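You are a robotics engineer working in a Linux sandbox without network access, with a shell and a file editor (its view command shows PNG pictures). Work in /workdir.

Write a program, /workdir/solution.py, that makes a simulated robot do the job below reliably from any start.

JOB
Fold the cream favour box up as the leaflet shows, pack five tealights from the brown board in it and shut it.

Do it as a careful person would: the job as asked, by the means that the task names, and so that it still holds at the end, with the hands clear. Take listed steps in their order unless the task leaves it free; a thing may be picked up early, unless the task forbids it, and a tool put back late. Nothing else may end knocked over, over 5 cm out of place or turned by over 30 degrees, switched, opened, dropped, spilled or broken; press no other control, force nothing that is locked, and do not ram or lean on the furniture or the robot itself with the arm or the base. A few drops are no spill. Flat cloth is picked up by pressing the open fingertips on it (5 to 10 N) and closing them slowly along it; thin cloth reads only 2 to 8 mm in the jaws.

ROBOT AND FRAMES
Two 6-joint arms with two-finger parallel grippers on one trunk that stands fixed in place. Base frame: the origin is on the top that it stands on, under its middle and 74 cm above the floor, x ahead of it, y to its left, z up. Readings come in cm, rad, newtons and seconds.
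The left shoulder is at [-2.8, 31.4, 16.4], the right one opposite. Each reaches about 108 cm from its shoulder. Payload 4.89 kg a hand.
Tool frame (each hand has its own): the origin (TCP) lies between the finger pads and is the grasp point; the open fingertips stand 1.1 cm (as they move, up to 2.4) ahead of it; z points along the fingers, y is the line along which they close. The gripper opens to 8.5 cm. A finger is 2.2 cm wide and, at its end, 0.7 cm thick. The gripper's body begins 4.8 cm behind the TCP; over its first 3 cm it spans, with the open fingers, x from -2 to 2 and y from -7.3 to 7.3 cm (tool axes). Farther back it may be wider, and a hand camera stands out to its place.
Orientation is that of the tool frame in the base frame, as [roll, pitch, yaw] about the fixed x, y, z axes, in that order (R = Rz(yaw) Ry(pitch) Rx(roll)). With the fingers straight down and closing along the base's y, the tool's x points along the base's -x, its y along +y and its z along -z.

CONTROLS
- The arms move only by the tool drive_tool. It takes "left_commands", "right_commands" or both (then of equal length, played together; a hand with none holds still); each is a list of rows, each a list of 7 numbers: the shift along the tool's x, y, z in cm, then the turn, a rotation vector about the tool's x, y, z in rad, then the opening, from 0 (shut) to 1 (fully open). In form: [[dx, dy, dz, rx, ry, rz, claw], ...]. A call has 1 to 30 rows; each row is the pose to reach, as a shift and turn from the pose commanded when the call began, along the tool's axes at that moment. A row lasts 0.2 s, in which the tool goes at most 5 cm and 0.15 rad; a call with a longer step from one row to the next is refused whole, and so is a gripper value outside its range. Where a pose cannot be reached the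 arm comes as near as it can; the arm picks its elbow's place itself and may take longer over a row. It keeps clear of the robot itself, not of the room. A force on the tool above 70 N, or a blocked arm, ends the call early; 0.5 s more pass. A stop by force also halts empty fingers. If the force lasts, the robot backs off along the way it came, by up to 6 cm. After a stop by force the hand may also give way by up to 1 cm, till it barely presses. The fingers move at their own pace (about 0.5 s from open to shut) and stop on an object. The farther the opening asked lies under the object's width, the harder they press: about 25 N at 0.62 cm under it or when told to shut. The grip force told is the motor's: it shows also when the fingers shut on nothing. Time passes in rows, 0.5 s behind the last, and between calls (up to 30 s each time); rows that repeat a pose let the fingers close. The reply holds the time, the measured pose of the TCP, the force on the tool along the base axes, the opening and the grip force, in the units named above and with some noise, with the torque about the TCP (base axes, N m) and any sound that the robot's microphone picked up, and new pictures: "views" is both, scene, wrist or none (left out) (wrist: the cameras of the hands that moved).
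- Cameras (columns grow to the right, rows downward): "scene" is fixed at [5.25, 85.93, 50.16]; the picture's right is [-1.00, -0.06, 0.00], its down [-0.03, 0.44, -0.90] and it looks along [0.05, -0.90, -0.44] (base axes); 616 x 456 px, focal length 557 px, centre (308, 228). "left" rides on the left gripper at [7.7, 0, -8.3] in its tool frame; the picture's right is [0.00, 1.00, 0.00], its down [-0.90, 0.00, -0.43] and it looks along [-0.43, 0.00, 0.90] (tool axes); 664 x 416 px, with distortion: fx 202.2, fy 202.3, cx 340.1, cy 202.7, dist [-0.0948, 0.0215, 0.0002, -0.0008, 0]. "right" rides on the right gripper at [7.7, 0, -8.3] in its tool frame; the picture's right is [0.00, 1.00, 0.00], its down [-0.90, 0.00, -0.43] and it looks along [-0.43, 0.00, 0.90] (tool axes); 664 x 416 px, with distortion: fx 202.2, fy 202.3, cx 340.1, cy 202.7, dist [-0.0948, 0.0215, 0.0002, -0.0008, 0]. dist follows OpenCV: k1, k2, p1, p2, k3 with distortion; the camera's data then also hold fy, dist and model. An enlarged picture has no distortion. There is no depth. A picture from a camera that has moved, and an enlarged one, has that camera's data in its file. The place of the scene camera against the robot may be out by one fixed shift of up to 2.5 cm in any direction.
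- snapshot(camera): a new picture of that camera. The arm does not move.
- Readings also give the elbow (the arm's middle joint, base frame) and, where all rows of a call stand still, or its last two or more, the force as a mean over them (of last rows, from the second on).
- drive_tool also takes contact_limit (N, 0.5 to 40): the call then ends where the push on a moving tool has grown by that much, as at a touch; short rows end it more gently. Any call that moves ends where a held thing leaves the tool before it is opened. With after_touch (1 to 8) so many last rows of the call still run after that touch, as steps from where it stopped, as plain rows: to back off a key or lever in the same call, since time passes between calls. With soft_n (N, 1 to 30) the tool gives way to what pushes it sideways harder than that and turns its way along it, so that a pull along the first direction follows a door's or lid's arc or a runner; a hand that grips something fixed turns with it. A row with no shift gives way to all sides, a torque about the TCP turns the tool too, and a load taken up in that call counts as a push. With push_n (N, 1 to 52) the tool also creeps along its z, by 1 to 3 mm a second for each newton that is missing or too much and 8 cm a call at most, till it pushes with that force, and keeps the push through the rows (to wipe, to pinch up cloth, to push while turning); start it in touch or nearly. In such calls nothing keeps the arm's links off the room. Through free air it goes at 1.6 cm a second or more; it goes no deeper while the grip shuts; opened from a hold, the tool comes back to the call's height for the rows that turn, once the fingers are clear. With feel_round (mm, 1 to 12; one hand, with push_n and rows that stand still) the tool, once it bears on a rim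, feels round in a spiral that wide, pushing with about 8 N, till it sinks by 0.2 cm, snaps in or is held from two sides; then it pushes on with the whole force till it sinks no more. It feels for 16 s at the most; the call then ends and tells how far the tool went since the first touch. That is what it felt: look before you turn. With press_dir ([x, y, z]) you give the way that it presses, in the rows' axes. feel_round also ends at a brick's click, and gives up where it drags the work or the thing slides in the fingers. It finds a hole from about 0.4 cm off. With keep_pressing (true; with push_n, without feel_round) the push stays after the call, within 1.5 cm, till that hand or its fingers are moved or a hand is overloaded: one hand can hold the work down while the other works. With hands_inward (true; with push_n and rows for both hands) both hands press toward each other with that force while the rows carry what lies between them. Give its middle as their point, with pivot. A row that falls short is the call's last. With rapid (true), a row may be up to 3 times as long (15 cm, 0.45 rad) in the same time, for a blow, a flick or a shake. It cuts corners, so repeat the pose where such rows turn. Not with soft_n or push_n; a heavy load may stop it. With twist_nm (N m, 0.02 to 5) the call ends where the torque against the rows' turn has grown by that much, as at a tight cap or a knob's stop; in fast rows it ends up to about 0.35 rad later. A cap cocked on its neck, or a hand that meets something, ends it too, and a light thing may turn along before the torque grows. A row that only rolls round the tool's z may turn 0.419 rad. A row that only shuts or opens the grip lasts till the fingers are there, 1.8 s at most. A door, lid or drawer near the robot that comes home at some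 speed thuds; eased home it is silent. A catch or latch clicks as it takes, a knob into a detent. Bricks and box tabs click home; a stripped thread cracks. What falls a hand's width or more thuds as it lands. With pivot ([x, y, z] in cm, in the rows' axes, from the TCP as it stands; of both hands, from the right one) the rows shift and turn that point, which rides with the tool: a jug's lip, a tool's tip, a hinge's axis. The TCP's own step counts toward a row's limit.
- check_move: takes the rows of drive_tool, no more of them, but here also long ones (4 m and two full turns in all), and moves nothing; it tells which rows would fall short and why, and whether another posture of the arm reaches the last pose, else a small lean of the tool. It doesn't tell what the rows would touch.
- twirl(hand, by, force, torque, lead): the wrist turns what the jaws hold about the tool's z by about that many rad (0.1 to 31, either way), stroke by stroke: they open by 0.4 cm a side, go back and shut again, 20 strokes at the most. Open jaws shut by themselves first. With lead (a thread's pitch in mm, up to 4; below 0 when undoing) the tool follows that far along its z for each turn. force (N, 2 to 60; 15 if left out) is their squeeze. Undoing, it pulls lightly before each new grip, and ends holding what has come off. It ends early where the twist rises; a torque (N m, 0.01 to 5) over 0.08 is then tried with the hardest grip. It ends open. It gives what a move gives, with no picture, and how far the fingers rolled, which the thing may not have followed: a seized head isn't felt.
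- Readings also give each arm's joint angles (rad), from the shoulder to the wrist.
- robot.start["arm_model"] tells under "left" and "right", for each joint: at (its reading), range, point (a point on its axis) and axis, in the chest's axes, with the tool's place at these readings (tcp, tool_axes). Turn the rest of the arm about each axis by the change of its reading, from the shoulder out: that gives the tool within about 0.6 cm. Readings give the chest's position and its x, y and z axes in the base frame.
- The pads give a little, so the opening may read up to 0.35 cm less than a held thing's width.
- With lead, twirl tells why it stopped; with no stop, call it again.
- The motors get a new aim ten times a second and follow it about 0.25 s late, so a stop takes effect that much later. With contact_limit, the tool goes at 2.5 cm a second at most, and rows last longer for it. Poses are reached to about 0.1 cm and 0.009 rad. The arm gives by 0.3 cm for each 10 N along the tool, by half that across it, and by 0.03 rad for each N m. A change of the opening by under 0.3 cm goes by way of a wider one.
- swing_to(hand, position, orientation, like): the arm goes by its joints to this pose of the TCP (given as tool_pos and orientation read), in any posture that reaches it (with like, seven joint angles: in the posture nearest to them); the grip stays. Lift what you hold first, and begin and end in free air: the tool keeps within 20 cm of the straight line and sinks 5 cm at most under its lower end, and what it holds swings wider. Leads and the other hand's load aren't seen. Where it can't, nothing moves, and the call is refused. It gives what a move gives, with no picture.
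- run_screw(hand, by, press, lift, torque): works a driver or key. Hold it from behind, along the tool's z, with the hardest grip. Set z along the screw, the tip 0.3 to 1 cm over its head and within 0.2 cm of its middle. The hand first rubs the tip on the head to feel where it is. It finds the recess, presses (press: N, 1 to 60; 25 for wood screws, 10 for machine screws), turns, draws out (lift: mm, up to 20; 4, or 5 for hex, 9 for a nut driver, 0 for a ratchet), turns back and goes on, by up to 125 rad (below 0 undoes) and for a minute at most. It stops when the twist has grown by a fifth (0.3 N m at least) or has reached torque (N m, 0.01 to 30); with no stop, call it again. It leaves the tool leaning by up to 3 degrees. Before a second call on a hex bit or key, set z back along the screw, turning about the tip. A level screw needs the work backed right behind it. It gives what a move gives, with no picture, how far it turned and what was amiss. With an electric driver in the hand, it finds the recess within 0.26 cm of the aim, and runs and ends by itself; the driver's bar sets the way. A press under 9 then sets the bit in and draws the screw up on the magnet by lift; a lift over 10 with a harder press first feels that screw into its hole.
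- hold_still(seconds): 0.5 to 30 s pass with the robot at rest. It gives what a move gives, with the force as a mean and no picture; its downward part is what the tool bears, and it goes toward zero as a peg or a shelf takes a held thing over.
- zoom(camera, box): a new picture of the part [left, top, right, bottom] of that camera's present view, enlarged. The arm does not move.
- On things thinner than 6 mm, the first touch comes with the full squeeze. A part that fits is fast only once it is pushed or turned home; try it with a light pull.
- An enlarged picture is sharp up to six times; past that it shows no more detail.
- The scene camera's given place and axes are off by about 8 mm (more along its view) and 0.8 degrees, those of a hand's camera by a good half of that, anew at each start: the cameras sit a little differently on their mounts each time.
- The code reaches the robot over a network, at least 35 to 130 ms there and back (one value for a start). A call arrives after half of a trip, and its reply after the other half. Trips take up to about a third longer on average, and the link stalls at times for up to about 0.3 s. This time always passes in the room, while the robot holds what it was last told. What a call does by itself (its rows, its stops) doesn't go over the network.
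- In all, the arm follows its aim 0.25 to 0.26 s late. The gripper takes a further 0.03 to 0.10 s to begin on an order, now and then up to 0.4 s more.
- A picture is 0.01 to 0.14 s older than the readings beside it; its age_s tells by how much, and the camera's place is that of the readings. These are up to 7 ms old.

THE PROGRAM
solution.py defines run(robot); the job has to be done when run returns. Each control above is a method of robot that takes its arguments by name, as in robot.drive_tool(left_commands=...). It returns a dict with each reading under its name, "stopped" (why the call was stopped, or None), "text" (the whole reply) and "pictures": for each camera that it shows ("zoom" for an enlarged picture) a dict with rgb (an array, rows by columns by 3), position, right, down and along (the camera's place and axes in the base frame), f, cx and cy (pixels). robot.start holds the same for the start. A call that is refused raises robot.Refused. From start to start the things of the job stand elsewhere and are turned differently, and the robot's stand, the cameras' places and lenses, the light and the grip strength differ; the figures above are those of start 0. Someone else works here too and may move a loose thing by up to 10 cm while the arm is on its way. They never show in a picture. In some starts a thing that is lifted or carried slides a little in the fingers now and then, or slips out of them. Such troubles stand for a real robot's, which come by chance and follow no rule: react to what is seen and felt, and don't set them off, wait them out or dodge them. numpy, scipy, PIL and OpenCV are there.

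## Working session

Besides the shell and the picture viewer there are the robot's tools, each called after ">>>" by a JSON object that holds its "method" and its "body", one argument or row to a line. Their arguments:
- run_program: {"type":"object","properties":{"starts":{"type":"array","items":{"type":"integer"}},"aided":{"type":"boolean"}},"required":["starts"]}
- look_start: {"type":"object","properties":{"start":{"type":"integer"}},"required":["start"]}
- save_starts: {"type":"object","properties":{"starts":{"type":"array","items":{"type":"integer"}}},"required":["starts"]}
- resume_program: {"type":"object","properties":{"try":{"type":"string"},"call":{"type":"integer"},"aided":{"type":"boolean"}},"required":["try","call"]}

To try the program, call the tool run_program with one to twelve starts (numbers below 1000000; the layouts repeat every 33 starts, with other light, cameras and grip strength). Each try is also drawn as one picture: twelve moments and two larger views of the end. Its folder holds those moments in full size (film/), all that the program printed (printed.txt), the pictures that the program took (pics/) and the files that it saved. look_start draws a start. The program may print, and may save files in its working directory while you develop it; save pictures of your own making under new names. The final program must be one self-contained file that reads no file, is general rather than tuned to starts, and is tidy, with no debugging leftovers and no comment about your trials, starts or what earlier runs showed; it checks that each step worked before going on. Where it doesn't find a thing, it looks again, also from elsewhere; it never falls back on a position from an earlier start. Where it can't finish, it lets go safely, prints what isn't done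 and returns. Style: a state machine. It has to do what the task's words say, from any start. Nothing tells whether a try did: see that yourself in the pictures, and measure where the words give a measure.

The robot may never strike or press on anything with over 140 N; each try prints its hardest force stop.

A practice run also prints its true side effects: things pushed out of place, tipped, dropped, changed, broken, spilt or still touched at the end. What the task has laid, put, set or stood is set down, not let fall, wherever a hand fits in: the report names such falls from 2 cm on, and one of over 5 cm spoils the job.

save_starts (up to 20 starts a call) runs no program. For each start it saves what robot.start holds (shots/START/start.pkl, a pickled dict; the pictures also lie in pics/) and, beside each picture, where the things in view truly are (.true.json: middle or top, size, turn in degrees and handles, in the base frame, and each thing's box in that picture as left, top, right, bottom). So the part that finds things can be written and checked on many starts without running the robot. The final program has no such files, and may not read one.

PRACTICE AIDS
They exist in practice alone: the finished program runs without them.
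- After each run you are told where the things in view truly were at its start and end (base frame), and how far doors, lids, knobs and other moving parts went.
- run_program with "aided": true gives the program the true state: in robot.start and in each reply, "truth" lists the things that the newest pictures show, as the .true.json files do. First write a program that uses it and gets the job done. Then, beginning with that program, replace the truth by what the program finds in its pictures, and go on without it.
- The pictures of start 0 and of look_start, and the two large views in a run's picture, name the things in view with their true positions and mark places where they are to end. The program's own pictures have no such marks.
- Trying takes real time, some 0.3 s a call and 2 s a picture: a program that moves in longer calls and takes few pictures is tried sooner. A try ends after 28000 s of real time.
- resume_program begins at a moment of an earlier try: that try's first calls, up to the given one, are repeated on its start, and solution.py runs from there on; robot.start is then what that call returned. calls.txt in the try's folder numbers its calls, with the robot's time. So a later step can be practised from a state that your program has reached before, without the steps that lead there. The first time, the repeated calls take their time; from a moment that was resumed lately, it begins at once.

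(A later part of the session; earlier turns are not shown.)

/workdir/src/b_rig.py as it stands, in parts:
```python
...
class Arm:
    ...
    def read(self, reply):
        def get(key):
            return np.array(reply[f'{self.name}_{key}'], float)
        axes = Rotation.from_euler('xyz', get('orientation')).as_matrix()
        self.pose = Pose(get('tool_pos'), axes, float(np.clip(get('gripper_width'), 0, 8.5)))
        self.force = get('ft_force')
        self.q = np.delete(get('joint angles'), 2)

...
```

```bash
cd /workdir; cat ops2.py; cat e10.py
```

```text
class Job:
    def __init__(s,g,wd): s.g=g; s.wd=wd; g.lf=wd['lf']; s.ang={}
    def look(s):
        for c in ('scene','left','right'):
            s.g.call('snapshot',camera=c)
            if 'box' in s.g.seen: break
        t=s.g.seen['box']; s.b=Box(t['centre'],t['yaw']); return s.b
    def clear_for(s,a,ps):
        g=s.g; o=g.other(a)
        if g.path_gap(a,ps)>min(4,g.path_gap(a,ps,False)-.1): return
        g.park(o)
    def goto(s,a,P):
        g=s.g
        try: g.transit(a,P)
        except RuntimeError:
            log('no path, parking other'); g.park(g.other(a)); g.transit(a,P)
    def move_box(s,to):
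        g=s.g; b=s.b; dv=to.c-b.c; best=[]
        up=[n for n in 'LR' if s.ang.get('side'+n,0)>50]; n=int(max(np.linalg.norm(dv)/1,abs(to.yaw-b.yaw)/3))+2
        mid=[Box(b.c+dv*t,b.yaw+(to.yaw-b.yaw)*t) for t in np.linspace(0,1,n)]
        for a in (g.Rt,g.L):
          for lean in (0,-15,15):
            if up:
              for k in up:
                sg=1 if k=='R' else -1; R=rot(X,lean)@rot(Y,sg*(90-s.ang['side'+k])*.7)@frame(-Z,X); pt=spot('side'+k,[sg*11.3,0,.15],s.ang)
                P=lambda dz,w:Pose(pt-R[:,2]*2.4+dz*Z,R,w)
                ps=b([P(7,3),P(0,3),P(0,0),P(0,0),P(0,0)])+[m([P(0,0)])[0] for m in mid]+to([P(0,0),P(0,3),P(0,3),P(7,3)])
                best+=[(min(3,g.path_gap(a,x,False))-abs(lean)*.01,len(best)+i,a,x) for i,x in enumerate((ps,flip(ps)))]
            else:
                e=b.B.T@np.cross(Z,dv); R=rot(e,lean)@frame(-Z,e); P=lambda h:tipat([0,0,h+1.1*abs(sind(lean))],R,5)
                ps=b([P(9),P(.6),P(-.3),P(-.3),P(-.3)])+[m([P(-.3)])[0] for m in mid]+to([P(-.3),P(-.3),P(.5),P(9)])
                best+=[(min(3,g.path_gap(a,x,False))-abs(lean)*.01,len(best)+i,a,x) for i,x in enumerate((ps,flip(ps)))]
        sc,_,a,ps=max(best,key=lambda k:k[0]); s.clear_for(a,ps); s.goto(a,ps[0]); g.play({a:ps[1:]}); s.look()
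        log('moved',a.name,round(sc,1),'want',to.c,round(to.yaw),'got',s.b.c,s.b.yaw)
    def setup(s,op):
        g=s.g; s.look()
        for it in range(4):
            t=time.time(); sc,V,side=solve(s.wd,op,s.b,0); log(op.name,'fixed',round(sc,1),side,V,round(time.time()-t,1))
            if sc>1.3: break
            sc,V,side=solve(s.wd,op,s.b,1); log(op.name,'free',round(sc,1),side,V,round(time.time()-t,1)); s.move_box(Box(V[:2],V[2]))
        else: raise RuntimeError('no room')
        V=V[3:]; s.op=op; s.V=V; s.a=a=g.Rt if side==1 else g.L; s.h=h=g.other(a); b=s.b
        H=b([op.holder(V,dz) for dz in (9,1.5,.5,.2,-.2,-.6,-1.0)]); s.clear_for(h,H); s.goto(h,H[0]); g.play({h:H[1:]},hold=1); h.holding=True
        g.play({h:[h.cmd._replace(p=h.cmd.p-Z*np.clip((36-h.f[2])/30,-.3,.7))]},hold=1,v=.4)
        g.st('hold',h); s.goto(a,s.P([hover(op.marks[0],9)])[0])
    def P(s,ms,off=0): return s.b([s.op.work(s.V,m._replace(pt=m.pt+off)) for m in ms])
    def go(s,ms,tag=None,off=0,**k):
        s.g.play({s.a:s.P(ms,off)},views='wrist' if tag else 'none',**k)
        f=s.b.B.T@s.a.f
        if tag: log(f'  [{s.g.n}]',tag,'f',np.round([f@s.op.d,f@s.op.e,f[2]],1),'w',s.a.w,'hf',s.h.f,{k:v for k,v in s.g.ang().items() if abs(v)>2 and abs(v-s.last.get(k,0))>1.5},s.g.seen.get('box',{}).get('centre')); s.last.update(s.g.ang())
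        return f
    last={}
    def finish(s):
        g=s.g; g.play({s.h:s.b([s.op.holder(s.V,dz) for dz in (.3,2)])}); s.h.holding=False; g.park(s.a); g.play({s.h:s.b([s.op.holder(s.V,9)])})
    def preload(s,E,N,push=.45):
        f=s.go([hover(E(0,-.9),.4),E(0,-.9,.1)],hold=1); off=np.clip(f[2]-3,-4,10)/30*Z
        for it in range(4):
            f=s.go([E(0,0,.1),E(0,push,.1)][it>0:],'preload',off,hold=1,v=.6); n=f@s.op.d
            off=off+s.op.d*(n-N)/30
            if n>5: break
        return off
    def fold_flap(s,name,top,rest,dwell=8,N=16):
        ang=s.ang; s.setup(flap_op(name,ang,top)); L=LEN[name[:4]]; E=lambda *k:edge(name,L,k[0],ang,*k[1:])
        off=s.preload(E,N)
        s.go([E(t,.45,.1) for t in (0,0,3,7,12,17,22,28,34)],'stroke1',off,hold=1)
        s.go([E(30,-.8),E(12,-1,.9)],'rest',off,hold=1)
        s.go([E(t,.3,.95) for t in (11,11,16,22,29,36,43,50)],'stroke2',off)
        s.go([E(t,1.1) for t in np.linspace(55,top,12)],'over',hold=1)
        if dwell: s.g.call('hold_still',seconds=dwell)
        s.go([E(t,1.1) for t in np.linspace(top,rest+10,6)]+[E(rest-10,-1),hover(E(rest-10,-1),9)],'released')
        s.ang={**ang,name:rest}; s.finish()
    def fold_ear(s,name,top,rest,dwell=8):
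        ang=s.ang; s.setup(ear_op(name,ang,top)); E=lambda th,**k:ear_mark(name,th,ang,**k)
        s.go([E(0,back=1.5),E(0,back=.3)]+[E(t) for t in np.linspace(0,top,13)],'over',hold=1)
        if dwell: s.g.call('hold_still',seconds=dwell)
        s.go([E(t) for t in np.linspace(top,rest-5,6)]+[E(70,back=1),hover(E(70,back=1),9)],'released')
        s.ang={**ang,name:rest}; s.finish()
    def fold_front(s):
        ang=s.ang; s.setup(front_op(ang)); W=lambda *k:wall_mark(k[0],k[1],ang,*k[2:]); E=lambda *k:W(0,*k); T=lambda *k:tuck_mark(*k,ang)
        off=s.preload(E,16)
        s.go([E(t,.45,.1) for t in (0,0,3,7,12,17,22,28,34,41,48)],'stroke1',off,hold=1)
        s.go([E(42,-.8),E(12,-1,.9)],'rest',off,hold=1)
        s.go([E(t,.3,.95) for t in (10,10,16,22,29,36,43,50,55)],'stroke2',off)
        s.go([W(al,55,.3+.9*al/35,1-al/35) for al in (5,12,20)],'rise',off*.5); s.go([W(al,55,.3+.9*al/35,1-al/35) for al in (27,35)],'rise')
        s.go([W(al,55,1.2) for al in (45,55,65)],'rise')
        s.go([W(al,55,1.2) for al in (73,80,86,90)],'up')
        s.go([W(90,th,1.2) for th in (62,70,78,85)],'over')
        s.go([W(90,85,1.2)._replace(roll=r) for r in range(10,91,10)],'rolled')
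        s.go([T(-2.6,6,w) for w in (0,1,2,3,4,5,6)],'open',hold=1)
        s.go([T(-2.6,5.2,6),T(-2.6,4.5,6),T(-2.6,4.5,5.1),T(-2.6,4.4,4.3)],'catch',hold=1)
        for ps in (((-2.95,3.7),(-3.35,3.1),(-3.8,2.6)),((-4.3,2.2),(-4.8,2.0),(-5.3,1.8))):
            s.go([T(y,z,y+6.86) for y,z in ps],'tuck',hold=1)
        s.go([T(-5.85,1.8,1)],'tuck',hold=1); a=s.a; s.g.play({a:[a.cmd._replace(w=0)]},hold=3); s.go([T(-4.85,1.8,3)],'let go',hold=2)
        s.go([hover(T(-4.85,1.8,3),9)],'done'); s.ang={**ang,'front':90,'top':90,'inner':90,'sideL':90,'sideR':90,'earLF':90,'earRF':90}; s.finish()
def world(lf,board,edge=65): return dict(lf=(np.array(lf[:2]),lf[2]),board=(np.array(board[:2]),board[2]),edge=edge,tl=np.array(board[:2])+np.array([[0,0],[4.5,8],[-4.5,8],[4.5,-8],[-4.5,-8]])@rot(Z,board[2])[:2,:2].T)
def run(robot):
    g=Rig(robot); L,Rt=g.L,g.Rt; j=Job(g,world((47.9,2.0,-90),(15.9,-22.6,-110)))
    g.play({L:[above(L.cmd,42)],Rt:[above(Rt.cmd,42)]}); j.finish=lambda:0
    j.fold_flap('sideR',135,78,0); E=lambda *k:edge('sideR',5.26,k[0],{},*k[1:])
    j.go([hover(E(50,-1),9),E(50,-.5,1)])
    for top,dw in ((135,10),(135,30),(135,60),(145,10),(155,10),(165,10),(165,30)):
        j.go([E(t,1.1) for t in np.linspace(70,top,10)],f'over {top} {dw}',hold=2)
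        for k in range(0,dw,30): g.call('hold_still',seconds=min(30,dw))
        log('   f',j.b.B.T@j.a.f)
        j.go([E(t,1.1) for t in np.linspace(top,62,8)]+[E(55,0,1)],'released',hold=2)
```

```bash
cd /workdir; cat tools/top.py tools/crop.py tools/mont.py tmp/seq.py tmp/pack.py; python3 -c "
import pickle,json
s=pickle.load(open('shots/11/start.pkl','rb'))
print(s.keys()); print(s['text'])
print(open('shots/11/pics/000_scene.true.json').read()[:6000])
"; ls shots/11 shots/11/pics; tail -30 runs/029_start11/log.txt
```

```text
import json,pickle,numpy as np,cv2,sys
sys.path.insert(0,'tools')
from mont import mont
def truth(s):
    th={};tl=[]
    for c in ['scene','left','right']:
        for t in json.load(open(f'shots/{s}/pics/000_{c}.true.json'))['things']:
            if t['name']=='tealight':
                if t['centre'] not in tl: tl.append(t['centre'])
            th[t['name']]=t
    return th,tl
def proj(pic,P):
    d=P-np.array(pic['position']); z=d@pic['along']; x=d@pic['right']/z; y=d@pic['down']/z
    if 'dist' in pic:
        k1,k2,p1,p2,k3=pic['dist']; r2=x*x+y*y; f=1+k1*r2+k2*r2*r2
        z=np.where(r2>5,-1,z)
        x,y=x*f+2*p1*x*y+p2*(r2+2*x*x),y*f+p1*(r2+2*y*y)+2*p2*x*y
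    u=pic['f']*x+pic['cx']; v=pic.get('fy',pic['f'])*y+pic['cy']
    return np.where(z>0,u,-1),np.where(z>0,v,-1)
if __name__=='__main__':
  ims=[];S=3.0
  ss=[int(a) for a in sys.argv[1:]]
  for s in ss:
    d=pickle.load(open(f'shots/{s}/start.pkl','rb')); pic=d['pictures']['scene']
    xs=70-np.arange(int(105*S))/S; ys=75-np.arange(int(150*S))/S
    P=np.stack(np.broadcast_arrays(xs[:,None],ys[None,:],0.),-1)
    u,v=proj(pic,P); im=cv2.remap(pic['rgb'],u.astype('f'),v.astype('f'),1)
    th,tl=truth(s)
    px=lambda p:(int((75-p[1])*S),int((70-p[0])*S))
    def rect(t,x0,x1,y0,y1,col):
        a=np.radians(t['yaw']);R=np.array([[np.cos(a),-np.sin(a)],[np.sin(a),np.cos(a)]])
        cv2.polylines(im,[np.array([px(R@q+t['centre'][:2]) for q in [(x0,y0),(x1,y0),(x1,y1),(x0,y1)]])],True,col,1)
    b=th['cream favour box']
    rect(b,-8.66,8.66,-18,28.7,(255,0,0));rect(b,-13.9,13.9,-12.2,12.2,(255,0,0));rect(b,-12.2,12.2,12.5,23.5,(255,0,0))
    if 'box leaflet' in th: rect(th['box leaflet'],-21,21,-9.65,9.65,(0,255,0))
    if 'brown board' in th: rect(th['brown board'],-8.5,8.5,-12,12,(0,255,255))
    for t in tl: cv2.circle(im,px(t),int(2.1*S),(255,0,255))
    for c,r in (((6,42),7.5),((6,-42),7.5),((0,0),5)): cv2.circle(im,px(c),int(r*S),(255,255,0))
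    ims.append(im)
  mont(ims,'tmp/m1.png',4,1,[str(s) for s in ss])
import sys,glob,numpy as np
from PIL import Image
sys.path.insert(0,'tools')
from mont import mont
run,cols,scale=sys.argv[1],int(sys.argv[2]),float(sys.argv[3]); box=eval(sys.argv[4])
d=sorted(glob.glob(f'runs/{run}*'))[-1]; ims=[];lab=[]
for n in sys.argv[5:]:
    for f in sorted(glob.glob(f'{d}/pics/{n}*.png')):
        im=Image.open(f).convert('RGB'); ims.append(np.array(im.crop(box) if box else im)); lab.append(f.split('/')[-1])
mont(ims,'tmp/m1.png',cols,scale,lab)
import sys, numpy as np
from PIL import Image, ImageDraw
def mont(files, out, cols=3, scale=1.0, labels=None):
    ims=[Image.open(f).convert('RGB') if isinstance(f,str) else Image.fromarray(f) for f in files]
    w=max(i.width for i in ims); h=max(i.height for i in ims)
    w=int(w*scale);h=int(h*scale)
    rows=(len(ims)+cols-1)//cols
    M=Image.new('RGB',(w*cols,h*rows))
    for k,i in enumerate(ims):
        i=i.resize((int(i.width*scale),int(i.height*scale)),Image.LANCZOS)
        d=ImageDraw.Draw(i); d.text((3,3),labels[k] if labels else (files[k][-40:] if isinstance(files[k],str) else str(k)),fill=(255,255,0))
        M.paste(i,((k%cols)*w,(k//cols)*h))
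    M.save(out)
if __name__=='__main__':
    mont(sys.argv[4:],sys.argv[1],int(sys.argv[2]),float(sys.argv[3]))
import sys
exec(open('lib1.py').read().replace("open('log.txt','a')","open('/dev/null','a')")); exec(open('plan1.py').read())
LAY=pickle.load(open('tmp/layouts.pkl','rb'))
for n in map(int,sys.argv[1:]):
    l=LAY[n]; wd=dict(lf=l['lf'],board=l['board'],edge=l['edge'],tl=np.array(l['tl'])); b=Box(*l['box']); ang={}; out=[]; t=time.time()
    for name in ('sideR','sideL','earRF','earLF','earRB','earLB','front','wingR','wingL','flap'):
        op=front_op(ang) if name=='front' else ear_op(name,ang,140) if name[0]=='e' else flap_op(name,ang,135 if name[0]=='s' else 160)
        sc,V,side=solve(wd,op,b,0); m=''
        if sc<1.3: sc,V,side=solve(wd,op,b,1); b=Box(V[:2],V[2]); m='(%d,%d,%d)'%tuple(V[:3])
        out.append(f'{sc:.1f}{m}'); ang={**ang,**({name:80} if name!='front' else dict(front=90,top=90,inner=90,sideL=90,sideR=90))}
    print(n,'(%d,%d,%d)'%(*l['box'][0],l['box'][1]),*out,round(time.time()-t),flush=True)
import numpy as np,sys
from scipy.optimize import minimize
np.set_printoptions(precision=2,suppress=True)
def terms(v,hold):
    P=v[:15].reshape(5,3); T=[]
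    for i,(x,y,a) in enumerate(P):
        c=np.array([x,y]); u=np.array([np.cos(a),np.sin(a)]); t=np.array([-u[1],u[0]])
        T+=[8.0-2.1-abs(x),y-2.1+5.0,6.16-2.1-y]
        for s in (1,-1):
            for k in (1,-1):
                q=c+s*5.15*u+k*.9*t; T+=[8.5-abs(q[0]),q[1]+5.86,max(6.16-q[1],2.8-abs(q[0]))]
        for x2,y2,_ in P[:i]:
            d=np.array([x2,y2])-c; T.append(np.linalg.norm(d)-4.2)
            L=np.maximum(np.abs([abs(d@u)-2.65,d@t])-[.55,1.1],0); T.append(np.linalg.norm(L)-2.1)
        if hold: T.append(np.linalg.norm(c-v[15:17])-2.1-1.5)
    if hold: T+=[v[16]+3.5,1.5-v[16],6.5-abs(v[15])]
    return np.array(T)
rng=np.random.default_rng(0)
for hold in (0,1):
    out=[]
    for k in range(120):
        v=np.r_[(rng.uniform(-1,1,(5,3))*[5,3,1.6]).ravel(),rng.uniform(-3,3,2),0]
        r=minimize(lambda v:-v[-1],v,method='SLSQP',constraints=dict(type='ineq',fun=lambda v:terms(v,hold)-v[-1]),options=dict(maxiter=60)); out.append((terms(r.x,hold).min(),r.x))
    out.sort(key=lambda o:-o[0])
    for m,v in out[:3]: print(hold,round(m,2),(v[:15].reshape(5,3)*[1,1,57.3]).round(1).tolist(),v[15:17])
dict_keys(['stopped', 'text', 'time', 'left_tool_pos', 'left_orientation', 'left_ft_force', 'left_wrist_torque', 'left_gripper_width', 'left_finger_force', 'left_joint angles', 'left_elbow', 'right_tool_pos', 'right_orientation', 'right_ft_force', 'right_wrist_torque', 'right_gripper_width', 'right_finger_force', 'right_joint angles', 'right_elbow', 'chest position', 'chest axes', 'head pan, tilt', 'pictures', 'arm_model'])
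time: 0.0
left_tool_pos: [47.03, -6.48, 24.4]
left_orientation: [3.141, 0.0, 3.142]
left_ft_force: [0.2, 0.0, 0.0]
left_wrist_torque: [0.01, 0.02, -0.02]
left_gripper_width: 8.51
left_finger_force: 0.0
left_joint angles: [0.654, 0.328, 0.0, 1.449, 1.777, 1.571, 0.654]
left_elbow: [16.36, 32.95, 56.66]
right_tool_pos: [32.98, -50.84, 31.6]
right_orientation: [-3.14, 0.0, -3.142]
right_ft_force: [-0.6, 0.3, -0.1]
right_wrist_torque: [0.02, 0.0, -0.03]
right_gripper_width: 8.52
right_finger_force: 0.1
right_joint angles: [-0.808, -0.599, 0.0, 2.061, 1.463, 1.571, -0.808]
right_elbow: [-10.07, -24.11, 51.66]
chest position: [-0.0, -0.01, 16.39]
chest axes: [[1.0, 0.0, 0.0], [0.0, 1.0, 0.0], [0.0, 0.0, 1.0]]
head pan, tilt: [-0.131, 1.25]
{"time_s": 0.0, "things": [{"name": "cream favour box", "centre": [13.4, 22.5, 0.2], "size": [17.3, 13.3, 0.3], "yaw": 3.0, "tilt": 0, "foot_top_z": [0.0, 0.3], "box": [211, 214, 253, 268]}, {"name": "tealight", "centre": [6.8, -24.2, 1.9], "size": [4.2, 4.2, 2.0], "yaw": -127.0, "tilt": 0, "foot_top_z": [0.9, 2.9], "box": [361, 235, 373, 247]}, {"name": "cream favour box inside", "top": [13.4, 22.6, 0.3], "size": [14.6, 9.6], "yaw": 3.0}, {"name": "tealight", "centre": [9.9, -15.7, 1.9], "size": [4.2, 4.2, 2.0], "yaw": -144.0, "tilt": 0, "foot_top_z": [0.9, 2.9], "box": [335, 229, 348, 242]}, {"name": "tealight", "centre": [21.9, -29.6, 1.9], "size": [4.2, 4.2, 2.0], "yaw": -76.0, "tilt": 0, "foot_top_z": [0.9, 2.9]}, {"name": "tealight", "centre": [24.9, -21.1, 1.9], "size": [4.2, 4.2, 2.0], "yaw": -93.0, "tilt": 0, "foot_top_z": [0.9, 2.9], "box": [343, 188, 353, 199]}, {"name": "box leaflet", "centre": [47.9, 2.0, 13.3], "size": [42.0, 19.3, 26.5], "yaw": -90.0, "tilt": 0, "foot_top_z": [0.0, 26.5], "box": [199, 74, 339, 177]}, {"name":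 "cream favour box right front ear", "centre": [25.2, 13.9, 0.2], "handles": [[24.9, 11.6, 0.2]], "moves": "turns", "axis": [-1.0, -0.05, 0.0], "pivot": [25.1, 16.8, 0.2], "now": -0.0, "shut_open": [90.0, 0.0], "box": [246, 200, 264, 213]}, {"name": "brown board", "centre": [15.9, -22.6, 0.5], "size": [17.0, 24.0, 0.9], "yaw": -110.0, "tilt": 0, "foot_top_z": [0.0, 0.9], "box": [327, 184, 377, 255]}, {"name": "cream favour box inner wall", "centre": [14.3, 7.2, 0.2], "handles": [[14.4, 5.4, 0.2]], "moves": "turns", "axis": [-1.0, -0.05, 0.0], "pivot": [14.1, 9.9, 0.2], "now": 0.0, "shut_open": [90.0, 0.0], "box": [265, 210, 285, 257]}, {"name": "cream favour box wall top", "centre": [14.1, 10.2, 0.2], "moves": "turns", "axis": [-1.0, -0.05, 0.0], "pivot": [14.1, 10.5, 0.2], "now": -0.0, "shut_open": [90.0, 0.0], "box": [263, 212, 271, 257]}, {"name": "cream favour box right side", "centre": [24.7, 23.1, 0.2], "moves": "turns", "axis": [0.05, -1.0, 0.0], "pivot": [22.1, 22.9, 0.2], "now": -0.0, "shut_open": [90.0, 0.0], "box": [212, 201, 248, 220]}]}
shots/11:
pics
start.pkl

shots/11/pics:
000_left.json
000_left.png
000_left.true.json
000_right.json
000_right.png
000_right.true.json
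000_scene.json
000_scene.png
000_scene.true.json
earRB fixed 2.5 1 [  22.     19.5     6.      0.     13.29   -1.      2.65   -4.03   -2.2    -0.31   -0.13 -130.45] 1.0
[70] hold t=205.2 l d=[0.03 0.   1.15] f=[-3.8  8.9 40.1] w=0.0 gf=28.9 {'Lfront ear': 81.6, 'Lside': 70.7, 'Rfront ear': 84.4, 'Rside': 72.4} ([22.0, 19.5, 0.1], 6.0, 0)
  [72] over f [-0.8  1.   0.9] w 0.0 hf [-2.7  7.9 39.4] {'Rback ear': 142.0} [22.0, 19.5, 0.1]
  [74] released f [0.9 0.9 0.1] w 0.0 hf [-3.2  6.1 39.8] {'Rback ear': 83.6} [22.0, 19.4, 0.1]
earLB fixed 0.7 -1 [ 22.    19.4    6.     0.   -10.44  20.     1.16  -2.09 -10.     0.06  -0.22 133.67] 3.3
earLB free 2.3 1 [  23.09   12.36   18.35    0.      3.65   10.46    0.93    3.07   -0.55    0.39   -0.2  -160.63] 6.5
moved right 3.0 want [23.09 12.36  0.  ] 18 got [22.8 12.4  0. ] 18.0
earLB fixed 2.5 1 [ 22.8   12.4   18.     0.     4.57  11.44   0.22   2.55   0.23   0.36  -0.25 -87.85] 0.7
[88] hold t=269.9 l d=[0.07 0.07 1.04] f=[-7.4  5.4 37.3] w=0.0 gf=28.7 {'Rside': 71.0, 'Rfront ear': 84.2, 'Rback ear': 83.5, 'Lside': 75.8, 'Lfront ear': 81.5} ([22.8, 12.4, 0.1], 18.0, 0)
  [91] over f [-0.6 -0.   0.5] w 0.0 hf [-5.8  4.8 37.9] {'Lback ear': 142.6} [22.9, 12.3, 0.1]
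  [93] released f [-0.1  0.4  0.4] w 0.0 hf [-6.3  3.4 35.9] {'Lback ear': 83.9, 'Lside': 68.8} [22.9, 12.3, 0.1]
call 96
front fixed 2.3 1 [  22.9    12.3    18.     -3.08   -6.57    9.59    1.8     0.5     3.32    0.31    0.08 -127.39] 3.9
[100] hold t=307.5 l d=[-0.01 -0.04  0.95] f=[-8.8  2.  34.4] w=0.0 gf=28.7 {'Rback ear': 83.4, 'Lback ear': 83.9, 'Rside': 71.0, 'Lside': 68.8, 'Rfront ear': 84.2, 'Lfront ear': 81.4} ([22.9, 12.3, 0.1], 18.0, 0)
  [103] preload f [15.1  0.4  6. ] w 0.0 hf [-7.3  2.5 34.8] {} [22.9, 12.3, 0.1]
  [104] stroke1 f [12.4 -2.6  2.2] w 0.0 hf [-6.5  3.8 34.8] {'inner wall': 12.2, 'wall top': 12.2} [22.9, 12.4, 0.1]
  [105] stroke1 f [ 8.4 -4.2  4.3] w 0.0 hf [-7.4  4.2 34.4] {'inner wall': 21.4, 'wall top': 24.0} [22.9, 12.4, 0.1]
  [106] rest f [0.8 0.5 0.1] w 0.0 hf [-7.   3.9 34.6] {'inner wall': 5.7, 'wall top': 7.0} [22.9, 12.4, 0.1]
  [107] stroke2 f [13.9 -5.5 16. ] w 0.0 hf [-5.  13.4 33.9] {'inner wall': 41.5, 'wall top': 17.6} [23.0, 12.6, 0.1]
  [108] rise f [-0.8  0.7  0.4] w 0.0 hf [-6.  11.6 32.8] {'inner wall': 16.8, 'wall top': 5.9, 'front wall': 2.2} [23.0, 12.6, 0.1]
  [109] rise f [0.2 0.2 0. ] w 0.0 hf [-4.9 10.4 33.1] {} [23.0, 12.6, 0.1]
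  [110] up f [ 0.8 -0.2 -0.4] w 0.0 hf [-5.5 10.5 34.5] {} [23.0, 12.5, 0.1]
  [111] over f [-0.5  0.6  0.2] w 0.0 hf [-4.7  9.6 34.2] {} [23.0, 12.5, 0.1]
  [112] open f [ 0.2 -0.1 -0.2] w 6.06 hf [-4.3  7.7 33. ] {} [23.0, 12.5, 0.1]
  [113] catch f [-0.5 -0.7 -0.1] w 4.31 hf [-4.1  7.9 33.6] {'Lfront ear': 85.2} [23.0, 12.5, 0.1]
  [114] tuck f [-0.3  0.7  0. ] w 3.04 hf [-3.7  7.1 33.2] {'Lfront ear': 87.2} [23.0, 12.5, 0.1]
  [115] tuck f [ 0.5 -1.2 -0.1] w 1.62 hf [-3.7  8.  33.6] {} [23.0, 12.5, 0.1]
  [116] tuck f [0.2 0.4 0.5] w 0.99 hf [-3.9  7.2 33.9] {} [23.0, 12.5, 0.1]
  [118] let go f [ 0.3 -0.9  0.1] w 3.01 hf [-3.4  3.9 33.1] {'Lfront ear': 81.6} [23.1, 12.4, 0.1]
  [119] done f [ 0.  -1.3 -0.4] w 3.01 hf [-2.2  4.3 32.8] {} [23.1, 12.4, 0.1]
```

View /workdir/start0/pics/000_scene.png

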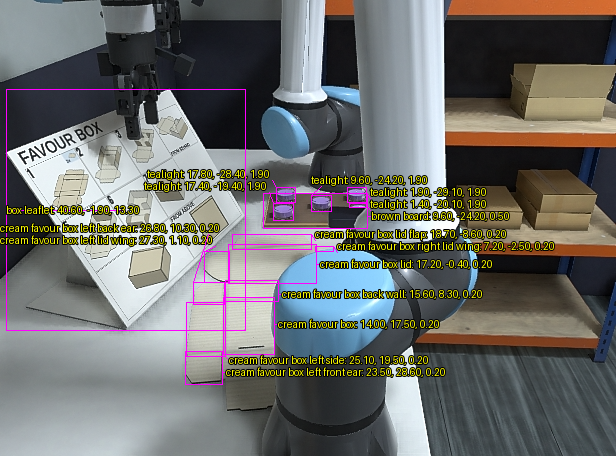

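```bash
cd /workdir; ls runs; for r in runs/030* runs/031*; do echo == $r; cat $r/log.txt | cut -c1-220 | tail -32; done; cat plan1.py | sed -n 1,60p | cut -c1-260
```

```text
002_start1
004_start1
005_start1
006_start1
007_start1
008_start1
009_start1
010_start1
011_start1
012_start1
013_start1
014_start1
015_start1
016_start1
017_start1
018_start1
019_start1
020_start1
021_start14
022_start14
023_start11
024_start11
025_start11
026_start11
027_start11
028_start11
029_start11
030_start11
031_start11
031_start44
== runs/030_start11
front fixed 2.3 1 [  22.8    12.6    18.     -1.2    -6.58  -10.18    1.84    3.22    3.04    0.26    0.09 -108.42] 4.7
[4] hold t=307.8 l d=[0.01 0.11 1.22] f=[-8.1  1.2 34.2] w=0.0 gf=28.4 {'Rback ear': 82.9, 'Rside': 71.5, 'Rfront ear': 84.9, 'Lback ear': 85.3, 'Lside': 68.3} ([22.8, 12.6, 0.1], 18.0, 0)
  [7] preload f [14.4 -0.9  6.4] w 0.01 hf [-7.7  2.3 33.9] {'Rback ear': 82.9, 'Rside': 71.5, 'Rfront ear': 84.9, 'Lback ear': 85.3, 'Lfront ear': 78.8} [22.8, 12.6, 0.1]
  [8] stroke1 f [ 7.1 -4.2  4.8] w 0.01 hf [-6.7  3.1 34. ] {'inner wall': 21.6, 'wall top': 26.6} [22.9, 12.6, 0.1]
  [9] rest f [-0.3  0.3  0.2] w 0.01 hf [-5.8  3.  32.4] {'inner wall': 5.9, 'wall top': 8.3, 'Lside': 68.3} [22.9, 12.6, 0.1]
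  [10] stroke2 f [ 5.9 -1.3  3.4] w 0.01 hf [-5.3  2.8 34.1] {'inner wall': 22.5, 'wall top': 34.4} [22.9, 12.6, 0.1]
  [11] rise f [2.8 1.8 1.2] w 0.01 hf [-5.5  3.1 33. ] {'inner wall': 20.5, 'front wall': 20.9} [22.9, 12.6, 0.1]
  [12] rise f [ 1.5 -0.2  0.6] w 0.01 hf [-5.6  3.1 34.3] {'wall top': 34.1, 'front wall': 36.4} [22.9, 12.6, 0.1]
  [13] rise f [ 0.6 -1.6  1.8] w 0.01 hf [-5.4  2.2 32.6] {'inner wall': 17.1, 'wall top': 31.2, 'front wall': 68.4} [22.9, 12.6, 0.1]
  [14] up f [1.8 0.1 1.6] w 0.01 hf [-5.8  3.3 34.2] {'wall top': 28.9, 'front wall': 94.0, 'Rfront ear': 104.1, 'Lfront ear': 105.8} [22.9, 12.6, 0.1]
  [15] over f [-0.3 -1.4  9.1] w 0.01 hf [-6.   3.5 32.7] {'inner wall': 32.1, 'wall top': 37.8, 'Rside': 75.4, 'front wall': 95.8, 'Lfront ear': 116.7, 'Rfront ear': 115.9, 'Lside': 74.8} [22.9, 12.6, 0.1]
  [16] rolled f [ 1.2 -2.7  4.6] w 0.01 hf [-6.1  2.4 33.1] {'wall top': 40.7, 'Lfront ear': 118.3, 'Rfront ear': 118.3} [22.9, 12.6, 0.1]
  [17] open f [-0.9  0.8  5.5] w 6.16 hf [-4.   3.5 32.2] {'wall top': 42.7, 'front wall': 90.8, 'Lfront ear': 109.6, 'Rfront ear': 105.9} [22.9, 12.6, 0.1]
  [18] catch f [ 2.1 -0.4  4. ] w 4.59 hf [-4.7  2.8 33.4] {'wall top': 40.4, 'front wall': 94.0, 'Lfront ear': 111.2, 'Rfront ear': 112.7} [22.9, 12.6, 0.1]
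  [19] tuck f [-0.8 -1.6 26.4] w 3.92 hf [-4.2  2.7 32.7] {'wall top': 38.8, 'inner wall': 36.9, 'front wall': 96.0, 'Rside': 76.4, 'Lfront ear': 125.7, 'Rfront ear': 124.5, 'Lside': 73.6} [22.9, 12.6, 0.1]
  [20] tuck f [-15.1  -0.4  35.7] w 3.98 hf [-3.9  3.4 32.6] {'wall top': 26.7, 'inner wall': 54.6, 'front wall': 94.1, 'Lfront ear': 122.6, 'Rfront ear': 117.0} [22.9, 12.6, 0.1]
  [21] tuck f [-16.8  -1.4  34.2] w 3.96 hf [-4.3  2.5 33.3] {'wall top': 25.1, 'inner wall': 58.5, 'front wall': 92.1, 'Lfront ear': 120.2, 'Rfront ear': 114.2} [22.9, 12.6, 0.1]
  lost at row 3 of 3
  [24] let go f [-9.6 -1.7 37.6] w 3.77 hf [ 0.3 -0.6  3.6] {'inner wall': 64.6, 'front wall': 94.4, 'Rside': 79.6, 'Lfront ear': 115.1, 'Rfront ear': 120.2, 'Lside': 79.7} [22.9, 12.8, 0.1]
  [25] done f [ 0.8 -0.2  0.3] w 3.18 hf [0.4 0.5 4. ] {'inner wall': 40.9, 'front wall': 67.6, 'Lfront ear': 82.5, 'Rfront ear': 85.2} [22.9, 12.8, 0.2]
== runs/031_start11
sideR fixed 2.5 1 [ 13.4   22.5    3.    -4.22  -4.57 -14.1    1.33  -3.77  -0.93  -0.21  -0.3   99.04] 0.2
[5] hold t=9.0 l d=[-0.01 -0.1   1.03] f=[-4.3  7.2 34.3] w=0.0 gf=29.6 {} ([13.4, 22.5, 0.2], 3.0, 0)
  [9] preload f [13.8  1.3  1.5] w 0.0 hf [-4.3  7.2 35.5] {} [13.4, 22.4, 0.2]
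  [10] stroke1 f [13.  -1.9  5.2] w 0.0 hf [-4.8  5.6 34.7] {'Rside': 32.3} [13.4, 22.4, 0.2]
  [11] rest f [ 0.1 -0.5 -0.3] w 0.0 hf [-5.3  5.5 35.8] {'Rside': 10.7} [13.4, 22.4, 0.2]
  [12] stroke2 f [ 9.8 -2.1  5.7] w 0.0 hf [-5.9  6.1 35.9] {'Rside': 49.4} [13.4, 22.4, 0.1]
  [13] over f [1.8 1.3 2.3] w 0.0 hf [-5.5  6.4 35.4] {'Rside': 133.1} [13.4, 22.4, 0.2]
  [14] released f [-0.1  0.7 -0.6] w 0.0 hf [-4.7  5.6 34.8] {'Rside': 68.5} [13.4, 22.4, 0.2]
  [16] over 135 10 f [1.3 0.9 2.7] w 0.0 hf [-5.2  4.8 34.7] {'Rside': 134.0} [13.4, 22.4, 0.2]
   f [ 1.27 -0.67  1.9 ]
  [18] released f [-0.6  0.1 -0.1] w 0.0 hf [-3.7  5.  34.2] {'Rside': 79.4} [13.4, 22.4, 0.2]
  [19] over 135 30 f [2.2 0.3 0.9] w 0.0 hf [-3.6  3.9 34.7] {'Rside': 134.2} [13.4, 22.4, 0.2]
   f [ 1.88 -0.4  -0.2 ]
  [21] released f [ 0.9 -0.1  0.4] w 0.0 hf [-4.1  3.3 34.5] {'Rside': 79.7} [13.5, 22.3, 0.2]
  [22] over 135 60 f [1.1 1.1 1.1] w 0.0 hf [-4.9  3.6 34.1] {'Rside': 133.6} [13.5, 22.3, 0.2]
   f [ 1.62 -1.49  1.5 ]
  [25] released f [-0.3  0.  -0.5] w 0.0 hf [-3.3  2.9 33.5] {'Rside': 79.7} [13.5, 22.3, 0.2]
  [26] over 145 10 f [ 6.7 -2.1  4.7] w 0.0 hf [-3.2  2.3 34.6] {'Rside': 141.3, 'Rfront ear': -13.0, 'Rback ear': -12.9} [13.5, 22.3, 0.2]
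   f [ 6.39 -2.24  3.4 ]
  [28] released f [ 0.7 -0.6  0.1] w 0.0 hf [-4.1  1.8 33.1] {'Rside': 84.3} [13.5, 22.3, 0.2]
  [29] over 155 10 f [ 9.4 -2.1  9.6] w 0.0 hf [-2.4  3.1 33.1] {'Rside': 145.8, 'Rfront ear': -23.8, 'Rback ear': -23.8} [13.5, 22.3, 0.1]
   f [ 6.91 -1.96  5.5 ]
  [31] released f [ 0.1 -0.  -0.8] w 0.0 hf [-3.2  2.1 33.7] {'Rside': 88.7, 'Rfront ear': -18.2, 'Rback ear': -18.2} [13.5, 22.3, 0.2]
  [32] over 165 10 f [ 2.3 -2.3 12. ] w 0.0 hf [-3.7  1.5 33.7] {'Rfront ear': -56.6, 'Rside': 155.2, 'Rback ear': -56.6} [13.5, 22.3, 0.1]
   f [ 1.31 -1.77 10.1 ]
  [34] released f [0.7 0.1 0.1] w 0.0 hf [-3.2  1.7 33.5] {'Rfront ear': -37.5, 'Rside': 94.4, 'Rback ear': -39.0} [13.5, 22.3, 0.2]
  [35] over 165 30 f [ 3.2 -0.9  7.2] w 0.0 hf [-3.1  2.1 32.8] {'Rfront ear': -66.7, 'Rside': 157.9, 'Rback ear': -68.8} [13.5, 22.3, 0.1]
   f [ 1.93 -1.4   7.9 ]
  [37] released f [0.2 0.5 0.7] w 0.0 hf [-2.7  1.  33.8] {'Rfront ear': -37.5, 'Rside': 94.4, 'Rback ear': -39.0} [13.5, 22.3, 0.2]
== runs/031_start44
   note: the right wrist leant on something, up to 35 N
sideR fixed 2.5 1 [ 13.4   22.5    3.    -4.22  -4.57 -14.1    1.33  -3.77  -0.93  -0.21  -0.3   99.04] 0.3
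   note: the right wrist leant on something, up to 29 N
   note: the right wrist leant on something, up to 21 N
   note: the right wrist leant on something, up to 19 N
[5] hold t=8.8 l d=[ 0.05 -0.11  1.08] f=[-1.6  9.  38.7] w=0.0 gf=24.6 {} ([13.4, 22.5, 0.2], 3.0, 0)
   note: the right forearm leant on something, up to 64 N | hardest press of base, trunk or arm so far: 63 N
  resync right [ 69.   -34.22  38.66] [ 19.97 -94.84  41.43]
  resync left [ 9.25 20.67  1.68] [ 9.29 20.51  2.83]
  stopped: stopped in row 3 (right hand): the arm was blocked (forearm on something outside); the com
def rz(a):
    c,s=cosd(a),sind(a); o=0*c; return np.stack([np.stack([c,-s,o],-1),np.stack([s,c,o],-1),np.stack([o,o,o+1],-1)],-2)
def vframe(z,y):
    z=unit(z); y=unit(y-z*(y*z).sum(-1,keepdims=True)); return np.stack([np.cross(y,z),y,z],-1)
def mv(R,p): return (R@np.asarray(p,float)[...,None])[...,0]
def rect(x0,x1,y0,y1): return [(x0,y0),(x1,y0),(x1,y1),(x0,y1)]
PANELS={'base':(None,(0,0),X,rect(-8.66,8.66,-6.69,6.66)),
 'front':('base',(0,-6.69),-Y,rect(-8.66,8.66,-11.98,-6.69)),'top':('front',(0,-11.98),-Y,rect(-8.66,8.66,-12.66,-11.98)),
 'inner':('top',(0,-12.66),-Y,rect(-8.3,8.3,-17.9,-12.66)),'back':('base',(0,6.66),Y,rect(-8.66,8.66,6.66,11.94)),
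 'lid':('back',(0,11.94),Y,rect(-8.18,8.18,11.94,24.25)),'flap':('lid',(0,24.25),Y,[(-8.1,24.25),(8.1,24.25),(7,28.7),(-7,28.7)])}
for s,n in ((-1,'L'),(1,'R')):
    PANELS['side'+n]=('base',(s*8.66,0),s*X,rect(s*8.66,s*13.92,-6.31,6.31))
    PANELS['wing'+n]=('lid',(s*8.18,0),s*X,[(s*x,y) for x,y in ((8.18,12.5),(10.6,14.5),(12.2,18),(12.2,22.5),(8.18,23.8))])
    for e,m in ((-1,'F'),(1,'B')): PANELS['ear'+n+m]=('side'+n,(0,e*6.31),e*Y,[(s*x,e*y) for x,y in ((9,6.31),(13.7,6.31),(13.7,10.7),(12.2,12.2),(9,12.2))])
def spot(name,p,ang):
    p=np.array(p,float)
    while name!='base':
        parent,h,u,_=PANELS[name]; h=np.array([*h,.15]); p=h+(p-h)@rot(np.cross(u,Z),ang.get(name,0)).T; name=parent
    return p
def outline(poly,step):
    P=np.array(poly,float); return np.concatenate([np.linspace(a,b,int(np.linalg.norm(b-a)/step)+1,endpoint=False) for a,b in zip(P,np.roll(P,-1,0))])
def shape(ang,step=2.2):
    P=np.concatenate([spot(n,np.c_[o,.15+0*o[:,0]],ang) for n,v in PANELS.items() for o in [outline(v[3],step)]])
    return thin(P)
def thin(P,cell=1.5): return P[np.unique(np.round(P/cell),axis=0,return_index=True)[1]]
CORN=np.array([[a,b,0] for a in (1.1,-1.1) for b in (.65,-.65)])
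Mark=namedtuple('Mark','pt w ang n roll',defaults=(None,0))
def place(R,m,d):
    """TCP position (box frame) for tool rotations R"""
    C=CORN@np.swapaxes(R,-1,-2)
    if m.n is not None:
        off=((C@m.n).max(-1)+np.maximum(0,-2*(R[...,2]@m.n)))[...,None]*m.n
    else:
        off=np.take_along_axis(C,(C@(-d-Z)).argmax(-1)[...,None,None],-2)[...,0,:]-m.w/2*R[...,1]*np.sign(R[...,1]@d)[...,None]
    return m.pt-off-tipz(m.w)*R[...,2]
def hover(m,z): return m._replace(pt=np.r_[m.pt[:2],z])
class Op:
    def __init__(s,name,marks,d,t,hold,lu=(-10,-2),lv=(-25,25),faces=(0,1,2,3),line=5,hz=.3):
        s.__dict__.update(locals()); s.d=np.array(d,float); s.e=np.cross(Z,s.d)
        s.shapes=[shape(m.ang) for m in marks]; s.all=thin(np.concatenate(s.shapes)); s.shapes=[np.r_[P[P[:,2]>1.5],[[0,0,-50]]] for P in s.shapes]
        s.raised=thin(np.concatenate(s.shapes))
    def bounds(s): return np.array([s.t,s.lu,s.lv,(0,len(s.faces)-.001),s.hold[:2],s.hold[2:],(-.6,.6),(-.6,.6),(-180,180)],float).T
    def tool(s,V,roll): return vframe(-(Z+np.tan(np.radians(V[...,1,None]))*s.d+np.tan(np.radians(V[...,2,None]))*s.e),rz(90.*np.array(s.faces)[V[...,3].astype(int)]+roll*np.sign(V[...,3]-2))@s.d)
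    def work(s,V,m):
        R=s.tool(V,m.roll); return Pose(place(R,m,s.d)+V[...,0,None]*abs(s.e),R,m.w)
    def holder(s,V,dz=0):
        R=vframe(-(Z+V[...,6,None]*X+V[...,7,None]*Y),rz(V[...,8])@Y); low=(CORN@np.swapaxes(R,-1,-2))[...,2].min(-1)
        return Pose(np.stack([V[...,4],V[...,5],s.hz-low+dz],-1)-tipz(0)*R[...,2],R,0.)
def rectd(P,c,yaw,hx,hy):
    L=abs((P[...,:2]-c[:2])@rot(Z,yaw)[:2,:2])-[hx,hy]; return np.linalg.norm(np.maximum(L,0),axis=-1)+np.minimum(L.max(-1),0)
def box_gap(wd,Bp,P):
    W=P@np.swapaxes(rz(Bp[:,2]),1,2); W[...,:2]+=Bp[:,None,:2]; z=P[:,2]; up=z>.8
    g=np.minimum(leaflet_gap(W,0,wd['lf']),np.maximum(rectd(W,*wd['board'],8.5,12),z-3).min(-1))
    g=np.minimum(g,(np.linalg.norm(W[...,:2],axis=-1)-5+20*~up).min(-1))
    if (z>6.5).any(): g=np.minimum(g,gaps(W[:,z>6.5],0*z[z>6.5],POLE,PR))
    for y in (42,-42): g=np.minimum(g,(np.linalg.norm(W[...,:2]-[6,y],axis=-1)-10.8+11*(z<2)).min(-1))
    return np.minimum(g,np.minimum(wd['edge']-Bp[:,0]-8,Bp[:,0]-3))
def arm_at(wd,side,Bp,P):
    B=rz(Bp[:,2]); q,ok=ik(side,mv(B,P.p)+Bp*[1,1,0],B@P.R); S=fk(side,q,P.w+0*q[:,0])[2]
    g=np.minimum(room_gap(S,wd['lf']),gaps(S[:,36:],RAD[36:],np.c_[wd['tl'],[1.5]*len(wd['tl'])],np.full(len(wd['tl']),2.5))+1)
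```

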